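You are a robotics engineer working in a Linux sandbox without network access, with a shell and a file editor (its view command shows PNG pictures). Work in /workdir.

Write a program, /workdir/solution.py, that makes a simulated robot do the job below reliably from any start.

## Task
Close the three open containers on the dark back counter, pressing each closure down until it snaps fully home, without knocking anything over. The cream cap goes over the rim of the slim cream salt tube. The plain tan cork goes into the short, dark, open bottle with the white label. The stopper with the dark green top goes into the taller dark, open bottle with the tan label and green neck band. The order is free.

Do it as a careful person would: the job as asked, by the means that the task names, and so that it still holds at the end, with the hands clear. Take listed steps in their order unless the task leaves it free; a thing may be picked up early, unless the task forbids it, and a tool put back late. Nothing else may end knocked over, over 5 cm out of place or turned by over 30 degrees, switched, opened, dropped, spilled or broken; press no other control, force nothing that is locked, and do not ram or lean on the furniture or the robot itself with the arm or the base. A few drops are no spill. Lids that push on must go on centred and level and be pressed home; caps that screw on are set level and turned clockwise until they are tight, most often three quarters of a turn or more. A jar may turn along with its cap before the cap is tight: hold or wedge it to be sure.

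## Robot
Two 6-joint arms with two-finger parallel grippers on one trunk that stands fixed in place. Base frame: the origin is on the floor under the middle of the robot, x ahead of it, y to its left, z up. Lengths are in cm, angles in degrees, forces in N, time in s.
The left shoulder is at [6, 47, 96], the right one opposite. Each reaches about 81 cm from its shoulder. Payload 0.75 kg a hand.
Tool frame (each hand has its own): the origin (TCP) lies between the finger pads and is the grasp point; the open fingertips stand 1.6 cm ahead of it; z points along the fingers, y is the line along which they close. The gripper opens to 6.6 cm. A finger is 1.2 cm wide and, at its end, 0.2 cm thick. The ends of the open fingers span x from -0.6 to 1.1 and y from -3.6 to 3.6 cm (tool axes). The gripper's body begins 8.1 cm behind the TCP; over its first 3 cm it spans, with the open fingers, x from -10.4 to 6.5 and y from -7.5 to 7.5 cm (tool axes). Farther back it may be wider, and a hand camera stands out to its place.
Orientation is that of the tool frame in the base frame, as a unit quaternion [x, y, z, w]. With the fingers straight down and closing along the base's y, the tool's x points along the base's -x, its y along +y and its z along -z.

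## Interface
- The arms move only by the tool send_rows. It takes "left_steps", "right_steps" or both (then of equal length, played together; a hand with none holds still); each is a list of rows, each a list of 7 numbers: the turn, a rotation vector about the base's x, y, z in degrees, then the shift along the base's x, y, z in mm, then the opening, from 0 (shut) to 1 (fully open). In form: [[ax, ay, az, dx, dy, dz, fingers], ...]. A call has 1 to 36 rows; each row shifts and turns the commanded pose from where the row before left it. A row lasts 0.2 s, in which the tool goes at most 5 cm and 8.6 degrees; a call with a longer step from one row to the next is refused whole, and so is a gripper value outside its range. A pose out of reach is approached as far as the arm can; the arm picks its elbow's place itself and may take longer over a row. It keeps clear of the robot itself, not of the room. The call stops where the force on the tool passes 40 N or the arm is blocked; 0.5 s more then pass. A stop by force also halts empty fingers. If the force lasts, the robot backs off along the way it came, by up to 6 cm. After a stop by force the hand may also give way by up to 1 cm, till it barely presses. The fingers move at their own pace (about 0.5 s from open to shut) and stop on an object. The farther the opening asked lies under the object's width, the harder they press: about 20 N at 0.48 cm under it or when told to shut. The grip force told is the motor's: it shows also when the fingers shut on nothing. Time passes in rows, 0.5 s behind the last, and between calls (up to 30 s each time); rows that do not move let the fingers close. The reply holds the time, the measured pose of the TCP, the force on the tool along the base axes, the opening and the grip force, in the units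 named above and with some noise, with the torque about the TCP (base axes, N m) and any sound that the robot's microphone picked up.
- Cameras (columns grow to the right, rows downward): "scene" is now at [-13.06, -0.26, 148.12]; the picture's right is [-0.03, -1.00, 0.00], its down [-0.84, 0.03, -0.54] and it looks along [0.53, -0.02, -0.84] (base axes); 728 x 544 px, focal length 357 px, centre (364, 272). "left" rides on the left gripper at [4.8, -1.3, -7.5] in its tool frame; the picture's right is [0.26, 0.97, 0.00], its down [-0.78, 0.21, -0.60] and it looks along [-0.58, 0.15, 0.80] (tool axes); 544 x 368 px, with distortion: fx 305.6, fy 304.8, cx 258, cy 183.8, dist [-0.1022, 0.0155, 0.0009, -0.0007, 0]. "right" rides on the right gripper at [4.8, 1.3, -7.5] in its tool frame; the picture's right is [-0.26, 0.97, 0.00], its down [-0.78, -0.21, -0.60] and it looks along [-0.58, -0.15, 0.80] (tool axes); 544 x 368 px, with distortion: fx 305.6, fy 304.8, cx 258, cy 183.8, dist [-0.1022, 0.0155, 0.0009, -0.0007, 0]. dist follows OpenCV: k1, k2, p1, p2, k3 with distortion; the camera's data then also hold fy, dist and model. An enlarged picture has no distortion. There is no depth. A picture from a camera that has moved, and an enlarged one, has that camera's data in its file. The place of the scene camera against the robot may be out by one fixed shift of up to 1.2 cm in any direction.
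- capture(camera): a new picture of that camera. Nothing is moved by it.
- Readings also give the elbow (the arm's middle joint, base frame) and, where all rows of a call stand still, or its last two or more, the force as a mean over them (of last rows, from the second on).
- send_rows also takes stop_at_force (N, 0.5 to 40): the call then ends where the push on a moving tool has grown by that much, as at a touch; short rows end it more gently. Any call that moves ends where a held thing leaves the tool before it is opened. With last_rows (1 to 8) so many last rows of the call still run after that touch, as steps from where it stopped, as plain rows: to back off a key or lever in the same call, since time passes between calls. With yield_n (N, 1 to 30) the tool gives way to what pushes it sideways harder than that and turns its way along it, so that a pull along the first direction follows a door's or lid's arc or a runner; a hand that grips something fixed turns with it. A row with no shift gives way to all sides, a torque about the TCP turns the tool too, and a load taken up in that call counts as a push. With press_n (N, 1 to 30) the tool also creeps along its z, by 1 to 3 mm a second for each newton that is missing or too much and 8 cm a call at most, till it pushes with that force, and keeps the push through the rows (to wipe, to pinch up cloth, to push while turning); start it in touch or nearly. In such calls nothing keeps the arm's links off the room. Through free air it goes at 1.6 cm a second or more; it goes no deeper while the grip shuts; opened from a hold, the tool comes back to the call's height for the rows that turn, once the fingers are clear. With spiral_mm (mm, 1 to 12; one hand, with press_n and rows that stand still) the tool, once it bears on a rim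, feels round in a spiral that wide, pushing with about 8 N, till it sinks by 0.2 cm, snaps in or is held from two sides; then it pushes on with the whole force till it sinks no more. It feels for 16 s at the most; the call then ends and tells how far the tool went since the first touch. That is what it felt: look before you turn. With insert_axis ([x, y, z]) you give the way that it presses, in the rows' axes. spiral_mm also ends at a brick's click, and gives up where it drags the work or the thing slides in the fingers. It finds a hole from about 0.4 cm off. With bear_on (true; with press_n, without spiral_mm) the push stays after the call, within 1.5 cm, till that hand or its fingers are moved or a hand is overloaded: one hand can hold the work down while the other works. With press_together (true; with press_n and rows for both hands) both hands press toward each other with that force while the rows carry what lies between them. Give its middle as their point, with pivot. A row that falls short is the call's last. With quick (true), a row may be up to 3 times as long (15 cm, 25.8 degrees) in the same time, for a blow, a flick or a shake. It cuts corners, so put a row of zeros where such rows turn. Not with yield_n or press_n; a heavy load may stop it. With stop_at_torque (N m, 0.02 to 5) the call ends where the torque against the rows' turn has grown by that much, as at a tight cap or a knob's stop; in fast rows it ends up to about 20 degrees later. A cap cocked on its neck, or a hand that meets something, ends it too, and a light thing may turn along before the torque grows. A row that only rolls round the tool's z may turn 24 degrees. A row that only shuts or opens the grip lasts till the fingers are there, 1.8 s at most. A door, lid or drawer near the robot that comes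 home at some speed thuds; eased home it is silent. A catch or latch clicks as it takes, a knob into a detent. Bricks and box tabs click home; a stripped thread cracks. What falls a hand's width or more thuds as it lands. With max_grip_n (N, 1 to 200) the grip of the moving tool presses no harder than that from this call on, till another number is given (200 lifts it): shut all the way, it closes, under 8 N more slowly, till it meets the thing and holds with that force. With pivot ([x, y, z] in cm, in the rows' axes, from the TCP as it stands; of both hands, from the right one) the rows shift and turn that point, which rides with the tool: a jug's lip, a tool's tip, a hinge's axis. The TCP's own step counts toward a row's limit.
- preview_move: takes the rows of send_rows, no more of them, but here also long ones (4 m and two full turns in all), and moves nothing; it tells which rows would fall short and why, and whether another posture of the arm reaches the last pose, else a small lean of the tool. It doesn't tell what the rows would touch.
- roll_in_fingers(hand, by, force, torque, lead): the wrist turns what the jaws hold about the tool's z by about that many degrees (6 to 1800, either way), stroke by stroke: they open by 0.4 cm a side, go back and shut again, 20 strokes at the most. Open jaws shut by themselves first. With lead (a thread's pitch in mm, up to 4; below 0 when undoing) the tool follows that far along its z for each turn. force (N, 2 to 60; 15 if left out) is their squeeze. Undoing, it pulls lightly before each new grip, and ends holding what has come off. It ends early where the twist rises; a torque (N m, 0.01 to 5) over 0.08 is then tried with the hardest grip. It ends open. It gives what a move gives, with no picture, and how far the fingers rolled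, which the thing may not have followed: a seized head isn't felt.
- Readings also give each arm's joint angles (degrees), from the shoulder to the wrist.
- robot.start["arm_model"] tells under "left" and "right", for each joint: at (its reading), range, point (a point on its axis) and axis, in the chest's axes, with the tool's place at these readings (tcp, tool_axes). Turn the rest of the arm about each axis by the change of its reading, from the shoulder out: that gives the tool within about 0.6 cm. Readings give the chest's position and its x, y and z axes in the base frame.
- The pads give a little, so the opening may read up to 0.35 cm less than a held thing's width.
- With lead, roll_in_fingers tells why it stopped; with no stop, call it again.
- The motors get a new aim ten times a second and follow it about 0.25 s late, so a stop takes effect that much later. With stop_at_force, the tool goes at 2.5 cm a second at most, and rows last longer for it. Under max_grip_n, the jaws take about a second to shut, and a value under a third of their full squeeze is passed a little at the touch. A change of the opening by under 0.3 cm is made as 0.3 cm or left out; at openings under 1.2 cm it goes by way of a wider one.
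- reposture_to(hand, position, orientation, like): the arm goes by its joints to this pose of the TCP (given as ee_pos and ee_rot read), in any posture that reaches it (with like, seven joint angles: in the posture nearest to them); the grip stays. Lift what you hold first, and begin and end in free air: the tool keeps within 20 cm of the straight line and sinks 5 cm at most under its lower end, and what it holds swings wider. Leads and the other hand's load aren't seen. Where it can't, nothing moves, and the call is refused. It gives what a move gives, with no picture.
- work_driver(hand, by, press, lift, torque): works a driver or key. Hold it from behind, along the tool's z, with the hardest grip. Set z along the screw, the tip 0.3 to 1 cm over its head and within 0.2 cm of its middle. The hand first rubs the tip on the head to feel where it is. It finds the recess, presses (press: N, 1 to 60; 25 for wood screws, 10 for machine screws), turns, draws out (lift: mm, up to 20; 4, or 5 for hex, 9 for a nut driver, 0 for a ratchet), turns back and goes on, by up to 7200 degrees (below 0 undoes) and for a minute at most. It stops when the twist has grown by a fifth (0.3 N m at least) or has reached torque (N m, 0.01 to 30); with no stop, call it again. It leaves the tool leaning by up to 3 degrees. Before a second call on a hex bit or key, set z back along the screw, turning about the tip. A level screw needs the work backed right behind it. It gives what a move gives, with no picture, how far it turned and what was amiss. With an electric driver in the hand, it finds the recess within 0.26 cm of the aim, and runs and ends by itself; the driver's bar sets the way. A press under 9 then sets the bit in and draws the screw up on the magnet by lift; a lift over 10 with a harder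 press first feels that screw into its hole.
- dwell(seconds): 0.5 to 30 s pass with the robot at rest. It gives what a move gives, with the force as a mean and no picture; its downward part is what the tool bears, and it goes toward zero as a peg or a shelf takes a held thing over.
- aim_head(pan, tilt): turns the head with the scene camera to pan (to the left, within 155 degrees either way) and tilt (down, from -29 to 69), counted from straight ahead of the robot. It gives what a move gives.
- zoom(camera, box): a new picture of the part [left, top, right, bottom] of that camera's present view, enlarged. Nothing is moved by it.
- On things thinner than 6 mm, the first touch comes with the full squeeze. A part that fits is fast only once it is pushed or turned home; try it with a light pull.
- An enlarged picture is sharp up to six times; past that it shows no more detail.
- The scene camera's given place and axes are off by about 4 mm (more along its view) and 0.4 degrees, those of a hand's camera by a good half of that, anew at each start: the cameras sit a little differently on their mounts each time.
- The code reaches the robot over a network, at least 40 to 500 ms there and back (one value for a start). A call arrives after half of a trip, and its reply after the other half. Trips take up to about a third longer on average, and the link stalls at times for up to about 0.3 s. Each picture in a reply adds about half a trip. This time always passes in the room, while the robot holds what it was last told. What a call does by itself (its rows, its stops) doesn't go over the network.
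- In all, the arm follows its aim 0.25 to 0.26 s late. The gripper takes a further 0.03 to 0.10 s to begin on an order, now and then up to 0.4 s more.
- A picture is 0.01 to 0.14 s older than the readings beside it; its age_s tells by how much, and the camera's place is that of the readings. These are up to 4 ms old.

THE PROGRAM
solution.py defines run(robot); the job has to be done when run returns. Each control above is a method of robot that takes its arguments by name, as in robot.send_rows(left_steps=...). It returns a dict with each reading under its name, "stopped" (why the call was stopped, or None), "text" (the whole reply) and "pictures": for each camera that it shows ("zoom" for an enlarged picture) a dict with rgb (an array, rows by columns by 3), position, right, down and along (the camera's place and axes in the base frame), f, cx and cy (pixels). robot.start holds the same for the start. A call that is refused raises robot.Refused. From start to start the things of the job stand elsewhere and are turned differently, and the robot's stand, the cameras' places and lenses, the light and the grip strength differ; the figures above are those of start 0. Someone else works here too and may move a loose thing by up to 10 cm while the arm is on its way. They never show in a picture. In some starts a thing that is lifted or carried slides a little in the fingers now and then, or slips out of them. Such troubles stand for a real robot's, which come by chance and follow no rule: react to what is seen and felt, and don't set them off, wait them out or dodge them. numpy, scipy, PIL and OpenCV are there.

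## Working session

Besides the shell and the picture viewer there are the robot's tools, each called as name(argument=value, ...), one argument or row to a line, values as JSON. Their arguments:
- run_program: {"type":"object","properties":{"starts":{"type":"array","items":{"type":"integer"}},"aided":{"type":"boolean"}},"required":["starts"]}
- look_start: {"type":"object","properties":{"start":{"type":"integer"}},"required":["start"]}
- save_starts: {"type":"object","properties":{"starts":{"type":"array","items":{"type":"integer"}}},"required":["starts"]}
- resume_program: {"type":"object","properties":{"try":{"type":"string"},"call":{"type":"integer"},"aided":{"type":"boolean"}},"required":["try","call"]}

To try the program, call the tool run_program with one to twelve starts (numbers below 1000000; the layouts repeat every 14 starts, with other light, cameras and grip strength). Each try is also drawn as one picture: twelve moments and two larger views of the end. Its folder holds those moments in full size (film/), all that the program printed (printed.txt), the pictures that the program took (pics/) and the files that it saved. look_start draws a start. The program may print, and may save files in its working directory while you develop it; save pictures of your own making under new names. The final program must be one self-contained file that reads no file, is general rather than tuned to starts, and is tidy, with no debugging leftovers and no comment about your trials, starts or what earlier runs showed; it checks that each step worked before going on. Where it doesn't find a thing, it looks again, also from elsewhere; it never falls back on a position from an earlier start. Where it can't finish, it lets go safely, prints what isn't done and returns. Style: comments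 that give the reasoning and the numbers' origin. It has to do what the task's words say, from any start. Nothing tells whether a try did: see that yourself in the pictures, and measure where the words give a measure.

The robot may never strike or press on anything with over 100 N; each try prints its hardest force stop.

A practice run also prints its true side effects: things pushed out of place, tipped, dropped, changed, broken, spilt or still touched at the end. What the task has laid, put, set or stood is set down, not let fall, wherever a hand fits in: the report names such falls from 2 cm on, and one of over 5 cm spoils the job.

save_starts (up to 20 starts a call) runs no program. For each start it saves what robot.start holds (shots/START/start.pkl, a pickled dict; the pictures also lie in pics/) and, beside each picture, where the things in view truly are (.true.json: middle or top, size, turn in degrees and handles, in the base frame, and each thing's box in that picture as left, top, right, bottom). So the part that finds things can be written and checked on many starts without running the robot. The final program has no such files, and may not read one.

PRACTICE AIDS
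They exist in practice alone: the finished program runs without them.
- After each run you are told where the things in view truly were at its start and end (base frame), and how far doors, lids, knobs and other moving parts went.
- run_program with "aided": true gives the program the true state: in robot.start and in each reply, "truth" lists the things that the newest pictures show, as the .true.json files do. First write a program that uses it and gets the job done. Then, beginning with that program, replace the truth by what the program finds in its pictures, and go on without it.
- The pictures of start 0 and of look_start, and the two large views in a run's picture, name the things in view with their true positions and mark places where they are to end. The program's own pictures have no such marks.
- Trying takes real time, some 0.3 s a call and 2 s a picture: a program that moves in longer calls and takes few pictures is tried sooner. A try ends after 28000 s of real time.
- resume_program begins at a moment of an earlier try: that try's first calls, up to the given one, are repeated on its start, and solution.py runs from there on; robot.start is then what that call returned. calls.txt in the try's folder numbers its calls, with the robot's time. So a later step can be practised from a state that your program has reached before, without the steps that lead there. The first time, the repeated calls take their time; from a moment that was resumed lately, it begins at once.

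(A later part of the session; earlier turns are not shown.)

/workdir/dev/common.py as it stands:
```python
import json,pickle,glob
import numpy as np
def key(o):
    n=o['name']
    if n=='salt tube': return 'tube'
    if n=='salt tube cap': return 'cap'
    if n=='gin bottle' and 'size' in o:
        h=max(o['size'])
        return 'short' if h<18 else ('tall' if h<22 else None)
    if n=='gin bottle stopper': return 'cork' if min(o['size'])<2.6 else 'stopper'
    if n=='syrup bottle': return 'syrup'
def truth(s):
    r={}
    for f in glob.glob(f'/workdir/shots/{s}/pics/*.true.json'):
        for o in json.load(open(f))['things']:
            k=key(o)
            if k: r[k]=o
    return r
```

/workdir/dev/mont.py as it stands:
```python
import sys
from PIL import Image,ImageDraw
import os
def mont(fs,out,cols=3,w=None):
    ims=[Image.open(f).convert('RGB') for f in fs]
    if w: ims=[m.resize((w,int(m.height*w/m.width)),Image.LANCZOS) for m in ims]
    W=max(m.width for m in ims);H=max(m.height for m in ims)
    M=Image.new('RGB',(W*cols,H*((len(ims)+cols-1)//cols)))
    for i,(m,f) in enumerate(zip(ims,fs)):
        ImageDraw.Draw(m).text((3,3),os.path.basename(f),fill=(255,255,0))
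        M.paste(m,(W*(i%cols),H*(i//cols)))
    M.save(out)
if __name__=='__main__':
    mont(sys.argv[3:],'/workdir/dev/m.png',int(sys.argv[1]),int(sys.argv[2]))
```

```bash
cd /workdir && ls runs/007_start0 && cut -c1-230 runs/007_start0/printed.txt
```

```text
calls.txt
d006_cal.jpg
d007_cal.jpg
d009_pick.jpg
d016_pick.jpg
d023_held.jpg
d026_ph.jpg
d026_ps.jpg
d033_ph.jpg
d033_ps.jpg
d047_ph.jpg
d047_ps.jpg
d073_in.jpg
d074_ins.jpg
d080_pick.jpg
d085_pick.jpg
d094_held.jpg
d097_ph.jpg
d097_ps.jpg
d100_ph.jpg
d100_ps.jpg
d111_ph.jpg
d111_ps.jpg
d140_in.jpg
d141_ins.jpg
d147_pick.jpg
d154_pick.jpg
d163_held.jpg
d166_ph.jpg
d166_ps.jpg
d180_ph.jpg
d180_ps.jpg
d194_ph.jpg
d194_ps.jpg
d229_in.jpg
d230_ins.jpg
film
film.png
log.pkl
pics
printed.txt
solution.py
fingers 0.9466666666666667 [-0.03 -0.09  0.14]
[ 0.53  0.4  -0.24] [ 5.3   0.63 -0.26]
fingers 0.9933333333333333 [ 0.27 -0.05 -0.05]
[-0.16  0.1   0.05] [ 1.94  0.01 -4.73]
pick 0.6052214919240214 [-0.04 -0.3  -0.29] [4.75 0.67 0.05]
   [ 0.31 -0.32  0.44] [ 0.1  -0.63  0.44]
   [ 0.23 -0.48  0.54] [-0.45 -0.35 -0.27]
   [-0.19  0.21 -0.31] [-0.    0.31 -0.1 ]
   [-0.11  0.33 -0.26] [ 0.46  0.18 -0.1 ]
   [-0.03  0.1   0.01] [0.1  0.01 0.45]
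   [-0.09 -0.06  0.09] [-0.14  0.2   0.05]
pick 0.7664248820859938 [-0.19 -0.37 -0.24] [4.4  0.95 0.32]
   [ 0.08  0.08 -0.05] [ 0.21 -0.34 -0.03]
   [ 0.06 -0.23  0.21] [-0.42 -0.05  0.  ]
   [ 0.05 -0.14  0.09] [-0.32 -0.07  0.01]
   [ 0.06  0.05 -0.01] [ 0.03 -0.28 -0.29]
gap 2.27 19.8 cork[41.0, 5.8, 75.5]t1
held 0.7780013105496257 0.9830508474576272 [0.93 0.1  3.49] [-0.26 -0.01 -0.97] [0.86 0.01 3.55] [-0.26  0.01 -0.96] [40.29  6.71 78.29] 2.789512458708433 cork[40.4, 6.8, 78.4]t3
place 0.55 [0.71 0.98 0.88 0.94] [279, 84, 449, 85] mono [0.26 0.21 2.86] st [0.35 0.17 2.67] [ 0.09 -0.07 -0.44] [4.56 0.45 0.3 ] [46.54 23.39 94.3 ] 1.0 cork[40.4, 6.8, 78.4]t3 short[46.2, 23.2, 82.1]t0
   [-0.05  0.21  0.43] 0.7 [-0.08  0.42 -0.07  0.12  0.1  -0.1 ]
   [-0.15 -0.03  0.41] 0.4 [ 0.08 -0.9  -0.3  -0.12  0.1   0.07]
   [-0.17 -0.02  0.52] 0.6 [ 0.08 -0.9  -0.3  -0.12  0.1   0.1 ]
   [-0.03 -0.08  0.93] 0.3 [ 0.08 -0.9   0.05 -0.12 -0.1   0.1 ]
   [-0.01  0.03  1.  ] 0.3 [ 0.04 -0.79  0.03 -0.07  0.05 -0.07]
place 0.66 [0.78 0.96 0.87 0.94] [252, 94, 417, 81] mono [ 0.03 -0.01  1.13] st [ 0.  -0.   1.2] [ 0.12 -0.13 -0.28] [4.92 0.76 0.18] [46.2  23.18 92.83] 0.7 cork[40.4, 6.8, 78.4]t3 short[46.2, 23.2, 82.1]t0
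   [ 0.24 -0.03  0.8 ] 0.5 [-0.04  0.9   0.3  -0.12 -0.02 -0.1 ]
   [ 0.09 -0.08  0.55] 0.4 [-0.08  0.9   0.3   0.12  0.05 -0.1 ]
   [ 0.04 -0.08  0.51] 0.5 [0.08 0.9  0.18 0.12 0.1  0.01]
   [-0.09  0.12  0.36] 0.5 [ 0.03  0.84  0.06  0.06 -0.02  0.1 ]
   [-0.06  0.12  0.37] 0.4 [-0.08  0.87  0.02  0.01 -0.1   0.01]
   [-0.04  0.11  0.37] 0.4 [-0.08  0.84  0.08  0.   -0.1   0.02]
   [ 0.09 -0.01  0.42] 0.6 [-0.08  0.9  -0.12  0.01  0.1   0.05]
   [ 0.06 -0.04  0.42] 0.5 [-0.03  0.82  0.03 -0.1   0.1   0.1 ]
   [ 0.06 -0.04  0.42] 0.4 [-0.02  0.81  0.03 -0.07  0.1  -0.04]
   [-0.09  0.06  0.36] 0.4 [-0.06  0.81  0.01  0.01 -0.1  -0.1 ]
   [-0.18  0.1   0.29] 0.3 [ 0.04  0.79 -0.08 -0.12 -0.1   0.1 ]
   [-0.06  0.03  0.32] 0.3 [-0.03  0.76 -0.03  0.06 -0.1  -0.07]
place 0.70 [0.8  0.95 0.87 0.95] [220, 109, 401, 79] mono [-0.13  0.05  0.24] st [-0.07  0.04  0.31] [ 0.09 -0.13 -0.27] [4.97 0.75 0.18] [46.14 23.24 91.94] 0.2 cork[40.4, 6.8, 78.4]t3 short[46.2, 23.2, 82.1]t0
   [ 0.17 -0.01  0.37] 0.7 [ 0.01  0.82 -0.11 -0.12  0.1   0.1 ]
   [ 0.11 -0.08  0.34] 0.5 [-0.08  0.75 -0.05 -0.05  0.1  -0.08]
   [-0.01  0.    0.31] 0.2 [ 0.07  0.76 -0.05  0.01  0.1  -0.1 ]
  down 51 [-0.02  0.    0.29] [ 3.7 -2.1  6.3] 2.27 cork[40.4, 6.8, 78.4]t3 short[46.2, 23.2, 82.1]t0
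  down 52 [-0.09  0.01  0.2 ] [ 0.8 -0.3  5.4] 2.27 cork[40.4, 6.8, 78.4]t3 short[46.2, 23.2, 82.1]t0
  down 53 [-0.1   0.01 -0.03] [0.5 0.4 5.9] 2.27 cork[40.4, 6.8, 78.4]t3 short[46.2, 23.2, 82.1]t0
  down 54 [-0.1   0.01 -0.04] [-6.3  4.5  6.2] 2.27 cork[40.4, 6.8, 78.4]t3 short[46.2, 23.2, 82.1]t0
  down 55 [-0.06  0.   -0.05] [-3.9  2.8  9.1] 2.27 cork[40.4, 6.8, 78.4]t3 short[46.2, 23.2, 82.1]t0
  down 56 [-0.05  0.   -0.05] [-4.   1.8 10.6] 2.27 cork[40.4, 6.8, 78.4]t3 short[46.2, 23.2, 82.1]t0
  down 57 [ 0.04  0.   -0.09] [-10.2   5.7   7.1] 2.27 cork[40.4, 6.8, 78.4]t3 short[46.2, 23.2, 82.1]t0
  down 58 [ 0.08 -0.03 -0.18] [-6.1  3.8 10.8] 2.27 cork[40.4, 6.8, 78.4]t3 short[46.2, 23.2, 82.1]t0
  down 59 [ 0.02  0.04 -0.81] [-2.   1.4  9.1] 2.26 cork[40.4, 6.8, 78.4]t3 short[46.2, 23.2, 82.1]t0
  down 60 [ 0.07  0.03 -0.85] [-7.7  3.6 10.1] 2.26 cork[40.4, 6.8, 78.4]t3 short[46.2, 23.2, 82.1]t0
  down 61 [ 0.1   0.06 -0.91] [-6.5  3.7 13.9] 2.27 cork[40.4, 6.8, 78.4]t3 short[46.2, 23.2, 82.1]t0
  down 62 [ 0.14  0.01 -1.  ] [-7.   4.1 12.5] 2.27 cork[40.4, 6.8, 78.4]t3 short[46.2, 23.2, 82.1]t0
   # 63 send_rows ['heard: snap']
  down 63 [-0.1   0.1  -1.94] [-1.   0.9  8.4] 2.27 cork[40.4, 6.8, 78.4]t3 short[46.2, 23.2, 82.1]t0
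  down 64 [-0.11  0.1  -2.02] [-14.4   7.6  14.8] 2.27 cork[40.4, 6.8, 78.4]t3 short[46.2, 23.2, 82.1]t0
  down 65 [-0.11  0.1  -2.03] [-10.6   6.   18.8] 2.27 cork[40.4, 6.8, 78.4]t3 short[46.2, 23.2, 82.1]t0
  down 66 [-0.1   0.09 -2.03] [-2.   0.6 23.8] 2.27 cork[40.4, 6.8, 78.4]t3 short[46.2, 23.2, 82.1]t0
  down 67 [-0.11  0.1  -2.04] [-15.8   9.9  19. ] 2.27 cork[40.4, 6.8, 78.4]t3 short[46.2, 23.2, 82.1]t0
  down 68 [-0.11  0.1  -2.04] [-7.1  4.7 23.8] 2.27 cork[40.4, 6.8, 78.4]t3 short[46.2, 23.2, 82.1]t0
  down 69 [-0.1   0.1  -2.04] [-8.5  4.8 27.5] 2.27 cork[40.4, 6.8, 78.4]t3 short[46.2, 23.2, 82.1]t0
  down 70 [-0.1   0.1  -2.05] [-10.4   6.4  27. ] 2.27 cork[40.4, 6.8, 78.4]t3 short[46.2, 23.2, 82.1]t0
  down 71 [-0.09  0.1  -2.06] [-15.4   9.9  28.2] 2.27 cork[40.4, 6.8, 78.4]t3 short[46.2, 23.2, 82.1]t0
  down 72 [-0.1   0.1  -2.06] [-20.2  11.8  27. ] 2.27 cork[40.4, 6.8, 78.4]t3 short[46.2, 23.2, 82.1]t0
cork[40.4, 6.8, 78.4]t3 short[46.2, 23.2, 82.1]t0
[-5.3  4.2 19.4]
cork[46.1, 23.2, 90.1]t0 short[46.1, 23.2, 82.1]t0
pick 0.5890675651724451 [-0.1  -0.12 -0.11] [ 1.33 -0.05 -4.43]
   [0.37 0.59 0.73] [ 1.01 -0.79 -0.11]
   [0.07 0.19 0.45] [ 0.14 -0.27  0.14]
   [-0.    0.11  0.33] [ 0.33  0.13 -0.18]
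   [0.02 0.07 0.02] [ 0.23 -0.03 -0.07]
pick 0.6380065679550171 [-0.07 -0.15 -0.05] [ 1.48 -0.11 -4.39]
   [-0.   -0.09 -0.37] [ 0.1   0.06 -0.04]
   [ 0.06 -0.16 -0.04] [-0.12 -0.12  0.18]
   [ 0.15 -0.05  0.12] [ 0.01 -0.08  0.09]
   [0.03 0.06 0.11] [-0.   -0.08  0.2 ]
   [0.03 0.06 0.11] [ 0.05 -0.05 -0.27]
   [0.03 0.06 0.11] [ 0.05 -0.05 -0.27]
gap 2.77 20.3 stopper[42.1, -10.1, 75.5]t0
held 0.531355111452998 0.9098360655737705 [0.75 0.09 3.4 ] [-0.26 -0.   -0.97] [0.75 0.01 3.35] [-0.25 -0.   -0.97] [ 41.44 -10.6   78.8 ] 1.3561097228321761 stopper[41.5, -10.6, 78.9]t2
place 0.67 [0.75 0.9  0.79 0.89] [308, 105, 442, 82] mono [-0.17  0.13  1.11] st [-0.18  0.1   1.03] [-0.03 -0.04 -0.19] [ 2.05  0.36 -4.62] [ 45.78 -20.98  97.52] 2.4 stopper[45.7, -21.0, 97.6]t2 tall[45.9, -21.1, 84.5]t0
   [ 0.01 -0.03  0.96] 2.2 [-0.04 -0.9   0.29 -0.12 -0.1   0.1 ]
place 0.69 [0.74 0.86 0.79 0.91] [310, 106, 444, 82] mono [0.01 0.   1.13] st [ 0.01 -0.02  1.05] [-0.03 -0.03 -0.11] [ 2.02  0.28 -4.59] [ 45.96 -21.1   97.53] 2.1 stopper[45.9, -21.1, 97.6]t2 tall[45.9, -21.1, 84.5]t0
   [ 0.07 -0.04  0.35] 0.5 [ 0.08 -0.9   0.3  -0.12 -0.1   0.1 ]
   [-0.07 -0.04  0.18] 0.5 [ 0.01 -0.78 -0.19  0.01  0.1   0.1 ]
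   [-0.08 -0.02  0.15] 0.3 [ 0.08 -0.9  -0.3  -0.12  0.07 -0.04]
   [-0.1  -0.03  0.45] 0.2 [-0.04 -0.69 -0.3   0.07  0.1  -0.1 ]
   [0.09 0.11 0.57] 0.7 [-0.08 -0.64 -0.27  0.09  0.1   0.1 ]
   [-0.01  0.06  0.59] 0.4 [-0.08  0.9  -0.3   0.12  0.1  -0.03]
   [0.02 0.01 0.57] 0.5 [-0.08  0.9  -0.3   0.12  0.1  -0.01]
   [-0.07 -0.01  0.38] 0.2 [-0.04  0.9  -0.3  -0.05  0.04  0.06]
   [0.02 0.02 0.3 ] 0.4 [-0.04  0.53  0.12 -0.12 -0.1   0.1 ]
place 0.66 [0.73 0.83 0.78 0.94] [296, 117, 432, 78] mono [0.06 0.04 0.36] st [0.05 0.02 0.32] [-0.01 -0.04 -0.09] [ 1.94  0.26 -4.55] [ 45.95 -21.08  96.8 ] 0.4 stopper[45.9, -21.1, 96.8]t0 tall[45.9, -21.1, 84.5]t0
   [0.1  0.01 0.34] 0.4 [ 0.02  0.47  0.24 -0.12  0.1   0.1 ]
   [0.1  0.02 0.34] 0.4 [ 0.08  0.46  0.26 -0.1   0.1  -0.03]
   [-0.18 -0.18  0.26] 1.0 [ 0.08  0.53  0.15 -0.09 -0.1  -0.03]
   [-0.02 -0.07  0.33] 0.6 [ 0.08  0.58  0.1  -0.12 -0.1   0.07]
   [-0.   -0.06  0.33] 0.5 [ 0.08  0.62  0.03 -0.06 -0.1   0.01]
   [0.01 0.01 0.28] 0.5 [ 0.06  0.51  0.09 -0.03 -0.1  -0.07]
  down 118 [0.13 0.1  0.03] [-9.6 -7.1 -1.3] 2.77 stopper[46.0, -21.0, 96.5]t0 tall[45.9, -21.1, 84.5]t0
  down 119 [0.15 0.12 0.03] [-9.  -6.2  2.1] 2.77 stopper[46.0, -21.0, 96.5]t0 tall[45.9, -21.1, 84.5]t0
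  down 120 [0.24 0.18 0.04] [-13.2  -9.3   0.4] 2.77 stopper[46.1, -20.9, 96.5]t0 tall[45.9, -21.1, 84.5]t0
  down 121 [0.24 0.18 0.04] [-9.6 -7.6  4.9] 2.77 stopper[46.1, -20.9, 96.5]t0 tall[45.9, -21.1, 84.5]t0
  down 122 [0.35 0.26 0.03] [-6.2 -5.8  8.5] 2.77 stopper[46.2, -20.8, 96.5]t0 tall[46.0, -21.0, 84.5]t1
  down 123 [0.33 0.25 0.03] [-7.9 -7.2  8.9] 2.77 stopper[46.2, -20.9, 96.5]t0 tall[46.0, -21.0, 84.5]t0
  down 124 [0.33 0.25 0.03] [-12.3  -9.4   8.7] 2.77 stopper[46.2, -20.9, 96.5]t0 tall[46.0, -21.1, 84.5]t0
  down 125 [0.36 0.28 0.03] [-6.1 -3.5 15.7] 2.77 stopper[46.2, -20.8, 96.5]t0 tall[46.0, -21.0, 84.5]t1
  down 126 [0.37 0.28 0.03] [-12.1 -10.   10.2] 2.77 stopper[46.2, -20.8, 96.5]t0 tall[46.0, -21.0, 84.5]t1
  down 127 [0.37 0.28 0.03] [-8.5 -5.7 15.6] 2.77 stopper[46.2, -20.8, 96.5]t0 tall[46.0, -21.0, 84.5]t1
  down 128 [0.46 0.36 0.03] [-13.5 -10.5  13. ] 2.77 stopper[46.3, -20.7, 96.5]t1 tall[46.0, -21.0, 84.6]t1
  down 129 [0.46 0.37 0.03] [-13.4 -10.1  14.1] 2.77 stopper[46.3, -20.7, 96.6]t1 tall[46.0, -21.0, 84.6]t1
  down 130 [0.46 0.37 0.03] [-10.3  -7.6  18.6] 2.77 stopper[46.3, -20.7, 96.6]t1 tall[46.0, -21.0, 84.6]t1
  down 131 [0.5  0.4  0.03] [-12.3  -7.5  19. ] 2.77 stopper[46.3, -20.7, 96.6]t1 tall[46.0, -21.0, 84.6]t1
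  down 132 [0.54 0.42 0.03] [-8.2 -5.8 23.1] 2.78 stopper[46.3, -20.7, 96.6]t1 tall[46.1, -21.0, 84.6]t1
  down 133 [ 0.53  0.42 -0.08] [-12.5  -7.7  21.3] 2.8 stopper[46.4, -20.7, 96.5]t5 tall[46.1, -20.9, 84.6]t1
  down 134 [ 0.59  0.49 -0.27] [-5.5 -4.5 17.9] 2.86 stopper[46.5, -20.5, 96.5]t16 tall[46.3, -20.8, 84.6]t3
  down 135 [ 0.49  0.5  -1.12] [-11.9  -8.3  16.8] 2.7 stopper[46.6, -20.4, 96.1]t26 tall[46.5, -20.6, 84.7]t4
  down 136 [ 0.51  0.5  -1.24] [-16.3 -11.9  20. ] 2.74 stopper[46.6, -20.4, 96.0]t24 tall[46.5, -20.6, 84.7]t4
  down 137 [ 0.57  0.53 -1.43] [-1.5 -1.6 28.6] 2.72 stopper[46.7, -20.4, 95.9]t20 tall[46.5, -20.7, 84.7]t4
   # 138 send_rows ['heard: snap']
  down 138 [ 0.41  0.26 -2.59] [-13.9 -11.9  15.6] 2.72 stopper[46.1, -20.9, 95.0]t0 tall[46.1, -20.9, 84.5]t0
  down 139 [ 0.47  0.24 -2.74] [-10.3  -8.2  24.4] 2.7 stopper[46.2, -20.9, 95.0]t0 tall[46.1, -20.9, 84.5]t0
stopper[46.2, -20.9, 95.0]t0 tall[46.1, -20.9, 84.5]t0
[-1.3 -0.5 17.9]
stopper[46.1, -21.0, 95.0]t0 tall[46.1, -21.0, 84.5]t0
pick 0.7319637931585311 [-0.04 -0.17 -0.13] [ 1.85  0.1  -4.87]
   [0.25 0.56 1.13] [ 1.01 -0.14 -0.09]
   [0.13 0.12 0.66] [ 0.3  -0.26  0.04]
   [0.1  0.05 0.49] [ 0.39 -0.25  0.16]
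   [0.14 0.15 0.34] [ 0.63 -0.34  0.17]
   [-0.03 -0.13 -0.22] [-0.08  0.16 -0.25]
   [-0.12 -0.14 -0.13] [-0.64 -0.02 -0.32]
pick 0.6818814277648926 [-0.06 -0.19 -0.08] [ 1.91  0.27 -4.88]
   [-0.28 -0.07 -0.64] [-0.4   0.47  0.28]
   [-0.09  0.1   0.18] [ 0.14 -0.03  0.22]
   [-0.01  0.01  0.21] [ 0.07 -0.15 -0.02]
   [-0.01  0.01  0.21] [ 0.07 -0.15 -0.02]
   [0.01 0.05 0.22] [ 0.19 -0.13 -0.01]
   [0.11 0.08 0.2 ] [ 0.16 -0.02  0.11]
gap 2.83 20.4 cap[43.0, -2.0, 75.0]t0
held 0.7032685522522245 1.0 [0.37 0.   2.36] [-0.26 -0.   -0.97] [0.34 0.   2.34] [-0.26  0.   -0.96] [42.49 -2.64 77.91] 1.6297725950209851 cap[42.4, -2.7, 77.9]t1
   # 164 send_rows ['right hand out of reach, approached as far as the arm can: row 9 (row 9: the arm is stretched; short by 2.6 cm and 1.0 degrees)']
place 0.83 [1.   1.   0.98 1.  ] [213, 37, 226, 35] mono [-4.04 -3.55 16.44] st [-3.99 -3.47 16.45] [-0.14 -0.02  0.13] [ 1.67 -0.19 -4.54] [ 43.93  -1.06 100.2 ] 0.9 cap[44.0, -1.0, 100.1]t1 tube[47.9, 2.4, 78.4]t0
   [-2.85 -3.5  -1.92] 6.1 [-0.08  0.7  -0.3   0.12  0.1   0.1 ]
   [-0.72 -1.17  0.91] 0.4 [-0.05 -0.17  0.3  -0.03 -0.1  -0.1 ]
   [0.11 0.02 1.29] 4.2 [ 0.08 -0.11  0.2  -0.   -0.1  -0.1 ]
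   [-0.46 -0.59  0.83] 1.8 [-0.08 -0.14  0.3  -0.04  0.1  -0.1 ]
   [-0.75 -0.92  0.37] 0.9 [ 0.08  0.02  0.1   0.03  0.1  -0.1 ]
   [-0.93 -1.19  0.27] 0.2 [ 0.03 -0.19  0.3   0.12 -0.1  -0.02]
   [-0.97 -1.24  0.27] 0.4 [-0.08 -0.31  0.3   0.03 -0.1   0.08]
   [-0.88 -1.16  0.26] 0.2 [-0.02 -0.33  0.3  -0.12 -0.1   0.07]
   [-0.8  -1.01  0.24] 0.4 [ 0.08 -0.42  0.3  -0.06 -0.02  0.1 ]
   [-0.79 -0.99  0.23] 0.7 [ 0.08  0.01 -0.19 -0.04  0.1   0.1 ]
   [-0.8  -0.98  0.23] 0.7 [ 0.08  0.01 -0.22 -0.02  0.1   0.1 ]
   [-1.08 -1.28  0.22] 0.4 [-0.    0.03 -0.12  0.11 -0.1  -0.1 ]
place 0.81 [1.   1.   0.54 0.82] [105, 108, 135, 11] mono [-1.02 -1.27  0.22] st [-1.01 -1.26  0.03] [-0.12  0.01 -0.07] [ 1.17  0.61 -4.65] [46.87  1.13 83.79] 1.1 cap[46.8, 1.0, 83.8]t2 tube[47.8, 2.3, 78.4]t2
   [-1.15 -1.43 -0.01] 0.7 [-0.08  0.39 -0.27  0.12  0.08 -0.1 ]
   [-1.16 -1.43 -0.01] 0.7 [-0.08  0.41 -0.3   0.12  0.1  -0.1 ]
   [-1.19 -1.57 -0.  ] 0.2 [ 0.01  0.38 -0.18 -0.12 -0.1   0.1 ]
   [-1.13 -1.5  -0.01] 0.6 [ 0.08  0.46 -0.3  -0.12  0.1   0.1 ]
   [-1.12 -1.5  -0.01] 0.6 [ 0.08  0.48 -0.3  -0.12  0.1   0.07]
   [-1.15 -1.49 -0.01] 0.5 [ 0.08  0.5  -0.3   0.03  0.1  -0.02]
   [-1.15 -1.49 -0.01] 0.5 [ 0.08  0.51 -0.3   0.04  0.1  -0.05]
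   [-1.23 -1.59  0.01] 0.1 [ 0.08  0.33 -0.06  0.02 -0.1   0.03]
   [-1.07 -1.34 -0.02] 0.9 [ 0.05  0.46 -0.3   0.11  0.1  -0.  ]
   [-1.07 -1.32 -0.01] 0.9 [-0.08  0.4  -0.3   0.12  0.1  -0.07]
   [-1.11 -1.39 -0.01] 0.9 [-0.08  0.63 -0.3   0.06  0.1   0.08]
   [-1.34 -1.74 -0.  ] 0.4 [-0.08  0.48 -0.3   0.11 -0.1   0.1 ]
place 0.71 [0.92 1.   0.43 0.5 ] [96, 109, 126, 10] mono [-1.27 -1.47 -0.09] st [-1.22 -1.43  0.07] [-0.05  0.34 -0.01] [ 0.34  1.53 -4.74] [46.65  0.98 83.82] 1.4 cap[46.6, 0.5, 83.8]t3 tube[47.6, 2.1, 78.5]t5
   [-1.14 -1.46  0.04] 0.7 [-0.08  0.25  0.26  0.12 -0.1  -0.1 ]
   [-1.06 -1.47  0.04] 0.7 [-0.08  0.31  0.13  0.12 -0.1  -0.1 ]
   [-1.07 -1.48  0.03] 0.5 [ 0.08  0.16  0.3   0.01 -0.1   0.1 ]
   [-1.07 -1.47  0.03] 0.5 [ 0.08  0.12  0.3   0.   -0.1   0.1 ]
   [-0.91 -1.18  0.01] 1.4 [ 0.08  0.12  0.3  -0.08  0.1   0.1 ]
   [-0.92 -1.18 -0.01] 1.3 [ 0.08  0.03  0.3  -0.12  0.1   0.1 ]
   [-1.14 -1.2  -0.02] 1.1 [ 0.05  0.28  0.06 -0.12  0.1   0.01]
   [-1.24 -1.32 -0.04] 0.7 [-0.08  0.28  0.08 -0.12 -0.08  0.06]
   [-1.24 -1.35 -0.04] 0.6 [-0.08  0.22  0.2  -0.12 -0.1  -0.01]
   [-1.11 -1.49 -0.01] 0.6 [-0.08  0.33 -0.    0.08 -0.1  -0.1 ]
   [-1.14 -1.57 -0.01] 0.2 [-0.07  0.04  0.3   0.12 -0.1  -0.04]
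   [-0.97 -1.31 -0.03] 1.3 [ 0.06  0.39 -0.26  0.12  0.1  -0.1 ]
  down 207 [-1.14 -1.39 -0.26] [18.9 22.8 14.9] 2.86 cap[46.7, 0.6, 83.6]t23 tube[47.8, 2.2, 78.4]t1
  down 208 [-1.18 -1.39 -0.3 ] [-0.1  0.6 10.8] 2.85 cap[46.7, 0.6, 83.5]t23 tube[47.8, 2.3, 78.4]t0
  down 209 [-1.66 -1.93 -2.23] [-1.2 -2.   3. ] 2.83 cap[46.4, 0.1, 81.8]t45 tube[48.0, 2.4, 78.4]t2
  down 210 [-2.24 -2.7  -4.13] [4.7 7.9 5.5] 2.82 cap[45.8, -0.6, 79.9]t43 tube[48.0, 2.3, 78.4]t0
  down 211 [-2.88 -3.56 -6.15] [6.  8.8 4.7] 2.82 cap[45.2, -1.5, 77.8]t42 tube[48.0, 2.3, 78.4]t0
  down 212 [-3.28 -4.08 -7.37] [-0.7  1.2  4.1] 2.82 cap[44.8, -1.9, 76.6]t41 tube[48.0, 2.3, 78.4]t0
  down 213 [-3.62 -4.5  -8.3 ] [ 5.9  7.5 10.9] 2.83 cap[44.4, -2.4, 75.7]t40 tube[48.0, 2.3, 78.4]t0
  down 214 [-3.6  -4.49 -8.3 ] [14.2 19.2 14.3] 2.82 cap[44.4, -2.4, 75.7]t40 tube[48.0, 2.3, 78.4]t0
  down 215 [-3.6  -4.49 -8.31] [-0.2  1.5 15.3] 2.82 cap[44.4, -2.4, 75.7]t40 tube[48.0, 2.3, 78.4]t0
  down 216 [-3.59 -4.49 -8.31] [14.7 20.  15.9] 2.82 cap[44.4, -2.4, 75.7]t40 tube[48.0, 2.3, 78.4]t0
  down 217 [-3.58 -4.48 -8.33] [14.3 18.4 19. ] 2.82 cap[44.4, -2.4, 75.7]t39 tube[48.0, 2.3, 78.4]t0
  down 218 [-3.57 -4.49 -8.33] [-2.5 -2.4 17.6] 2.82 cap[44.4, -2.4, 75.7]t39 tube[48.0, 2.3, 78.4]t0
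  down 219 [-3.58 -4.49 -8.33] [15.  20.8 20.8] 2.82 cap[44.4, -2.4, 75.7]t39 tube[48.0, 2.3, 78.4]t0
  down 220 [-3.59 -4.49 -8.35] [ 6.7  9.3 20.6] 2.82 cap[44.4, -2.4, 75.7]t39 tube[48.0, 2.3, 78.4]t0
  down 221 [-3.59 -4.48 -8.38] [ 7.4 11.  20.9] 2.78 cap[44.4, -2.4, 75.7]t39 tube[48.0, 2.3, 78.4]t0
  down 222 [-3.98 -4.88 -9.32] [14.7 19.8 18.5] 2.62 cap[44.3, -2.6, 75.8]t38 tube[48.0, 2.3, 78.4]t0
  down 223 [-3.97 -4.89 -9.32] [ 7.1  9.5 21. ] 2.62 cap[44.3, -2.6, 75.8]t38 tube[48.0, 2.3, 78.4]t0
   # 224 send_rows ['stops so far: 1, the hardest at 40 N', 'stopped in row 1 (right hand): the force on the tool passed its limit at 40 N (the readings are from after the stop); the commanded pose is now the measured one']
STOP stopped in row 1 (right hand): the force on the tool passed its limit at 40 N (the readings are from after the stop); the commanded pose is now the measured one
  down 224 [-3.99 -4.87 -9.32] [ 9.8 14.8  3.1] 2.62 cap[44.3, -2.6, 75.8]t39 tube[48.0, 2.3, 78.4]t0
   # 225 send_rows ['stops so far: 1, the hardest at 40 N']
  down 225 [-3.99 -4.87 -9.32] [-0.3  0.7  2.5] 2.62 cap[44.3, -2.6, 75.8]t39 tube[48.0, 2.3, 78.4]t0
   # 226 send_rows ['stops so far: 1, the hardest at 40 N']
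  down 226 [-3.98 -4.87 -9.32] [14.9 18.8  4.6] 2.62 cap[44.3, -2.6, 75.8]t39 tube[48.0, 2.3, 78.4]t0
   # 227 send_rows ['stops so far: 1, the hardest at 40 N']
  down 227 [-3.99 -4.87 -9.32] [ -8.3 -13.6   4.7] 2.62 cap[44.3, -2.6, 75.8]t39 tube[48.0, 2.3, 78.4]t0
   # 228 send_rows ['stops so far: 1, the hardest at 40 N']
  down 228 [-4.   -4.87 -9.32] [0.3 0.9 6.2] 2.62 cap[44.3, -2.6, 75.8]t39 tube[48.0, 2.3, 78.4]t0
cap[44.3, -2.6, 75.8]t39 tube[48.0, 2.3, 78.4]t0
   # 231 send_rows ['stops so far: 1, the hardest at 40 N']
[ -9.5 -11.9  -3.4]
   # 232 send_rows ['stops so far: 1, the hardest at 40 N']
   # 233 send_rows ['right hand out of reach, approached as far as the arm can: row 8 (row 8: the arm is stretched; short by 1.5 cm and 0.0 degrees)', 'stops so far: 1, the hardest at 40 N']
cap[46.4, -2.3, 75.0]t0 tube[48.0, 2.3, 78.4]t0
```

```bash
cd /workdir && cat dev/dv.py && python3 - <<'E'
import pickle
st,log=pickle.load(open('runs/007_start0/log.pkl','rb'))
n,kw,r=log[117]
print(n,kw);print({k:v for k,v in r.items() if k not in('truth','pictures','text')});print(r['text'])
print(st['arm_model']['right'])
E
```

```text
import sys,pickle,time
sys.path.insert(0,'/workdir/dev')
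import os
for _f in ('p1_geo','p2_vis','p3_arm','p4_plan','p5_task'):
    if os.path.exists(f'/workdir/dev/{_f}.py'): exec(compile(open(f'/workdir/dev/{_f}.py').read(),f'/workdir/dev/{_f}.py','exec'))
from common import truth
np.set_printoptions(precision=2,suppress=True,linewidth=200)
class Rig:
    def __init__(s,pose): s.pose=pose;s.read=pose;s.counter_colour=np.array([4.16,.17,.08])
def campose(p): return Pose(p['position'],Rotation.from_matrix(np.c_[p['right'],p['down'],p['along']]).as_matrix())
def undist(pic):
    if 'dist' not in pic: return pic
    K=np.array([[pic['f'],0,pic['cx']],[0,pic['fy'],pic['cy']],[0,0,1]]);K2=K.copy();K2[1,1]=K[0,0]
    return dict(pic,rgb=cv2.undistort(pic['rgb'],K,np.array(pic['dist']),None,K2))
def draw(view,sights,scale=1):
    im=(255*((view.rgb[:,:,::-1]-8)/255.)**.7).astype(np.uint8)
    im=cv2.resize(im,None,fx=scale,fy=scale,interpolation=cv2.INTER_CUBIC)
    for s in sights:
        if s.view is view and len(s.points):
            for u,v in (s.outline()[1]+.5)*scale-.5: cv2.circle(im,(int(u*16),int(v*16)),10,(0,255,0),-1,cv2.LINE_AA,4)
    return im
def grid(ims,cols,out='/workdir/dev/m.png',w=None):
    if w: ims=[cv2.resize(m,None,fx=w/m.shape[1],fy=w/m.shape[1],interpolation=cv2.INTER_AREA) for m in ims]
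    H=max(m.shape[0] for m in ims);W=max(m.shape[1] for m in ims);M=np.zeros((H*-(-len(ims)//cols),W*cols,3),np.uint8)
    for i,m in enumerate(ims): M[i//cols*H:i//cols*H+m.shape[0],i%cols*W:i%cols*W+m.shape[1]]=m
    cv2.imwrite(out,M)
send_rows {'right_steps': [[-0.3687701010930944, 0.5230897363297613, 0.0, 0.25331240736235455, 0.1785812941515285, -5.360989611090952, 0.0]]}
{'stopped': None, 't': 128.8, 'left_ee_pos': [22.86, 28.37, 106.66], 'left_ee_rot': [0.415, 0.906, -0.047, 0.066], 'left_wrist_force': [9.1, -7.9, 5.0], 'left_wrist_torque': [-0.29, -0.18, 0.0], 'left_finger_gap': 4.98, 'left_gripper_force': 0.0, 'left_joint angles': [46.0, -26.4, 0.0, 114.7, 2.3, 82.7, -3.3], 'left_elbow': [0.49, 52.7, 125.5], 'right_ee_pos': [45.98, -21.02, 98.52], 'right_ee_rot': [-0.179, 0.975, 0.022, 0.129], 'right_wrist_force': [-9.6, -7.1, -1.3], 'right_wrist_torque': [-0.04, -0.1, -0.02], 'right_finger_gap': 2.77, 'right_gripper_force': 20.1, 'right_joint angles': [34.6, 14.4, 0.0, 86.7, -4.1, 64.5, 15.1], 'right_elbow': [16.9, -39.5, 123.6], "right joints allow a turn about the tool's z of": [160.0, -190.0], 'chest position': [0.01, 0.01, 95.99], 'chest axes': [[1.0, 0.0, 0.0], [0.0, 1.0, 0.0], [0.0, 0.0, 1.0]], 'head pan, tilt': [-0.1, 50.1]}
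t: 128.8
left_ee_pos: [22.86, 28.37, 106.66]
left_ee_rot: [0.415, 0.906, -0.047, 0.066]
left_wrist_force: [9.1, -7.9, 5.0]
left_wrist_torque: [-0.29, -0.18, 0.0]
left_finger_gap: 4.98
left_gripper_force: 0.0
left_joint angles: [46.0, -26.4, 0.0, 114.7, 2.3, 82.7, -3.3]
left_elbow: [0.49, 52.7, 125.5]
right_ee_pos: [45.98, -21.02, 98.52]
right_ee_rot: [-0.179, 0.975, 0.022, 0.129]
right_wrist_force: [-9.6, -7.1, -1.3]
right_wrist_torque: [-0.04, -0.1, -0.02]
right_finger_gap: 2.77
right_gripper_force: 20.1
right_joint angles: [34.6, 14.4, 0.0, 86.7, -4.1, 64.5, 15.1]
right_elbow: [16.9, -39.5, 123.6]
right joints allow a turn about the tool's z of: [160.0, -190.0]
chest position: [0.01, 0.01, 95.99]
chest axes: [[1.0, 0.0, 0.0], [0.0, 1.0, 0.0], [0.0, 0.0, 1.0]]
head pan, tilt: [-0.1, 50.1]
{'at': [59.67, 8.89, 0.0, 73.06, -0.1, 98.75, 59.61], 'range': [[-175.0, 175.0], [-104.0, 70.0], [0.0, 0.0], [2.0, 178.0], [-175.0, 175.0], [-105.0, 126.0], [-175.0, 175.0]], 'point': [[6.0, -47.0, -4.8], [6.0, -47.0, 0.0], [6.0, -47.0, 0.0], [11.31, -37.92, 28.72], [21.31, -20.83, 31.52], [26.31, -12.28, 32.92], [26.26, -12.4, 22.44]], 'axis': [[0.0, 0.0, 1.0], [-0.8632, 0.5049, 0.0], [0.0, 0.0, 0.0], [-0.8632, 0.5049, 0.0], [0.4999, 0.8547, 0.14], [-0.863, 0.5051, -0.0018], [-0.0047, -0.0115, -0.9999]], 'slides': [False, False, False, False, False, False, False], 'tcp': [26.22, -12.51, 12.94], 'tool_axes': [[-1.0, 0.0, 0.0039], [-0.0001, 0.9999, -0.0115], [-0.0039, -0.0115, -0.9999]]}
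```

```bash
cd /workdir && python3 dev/mont.py 3 520 runs/007_start0/d047_ph.jpg runs/007_start0/d047_ps.jpg runs/007_start0/d073_in.jpg runs/007_start0/d111_ph.jpg runs/007_start0/d111_ps.jpg runs/007_start0/d141_ins.jpg runs/007_start0/d163_held.jpg runs/007_start0/d180_ph.jpg runs/007_start0/d180_ps.jpg
```

```text
(no output)
```

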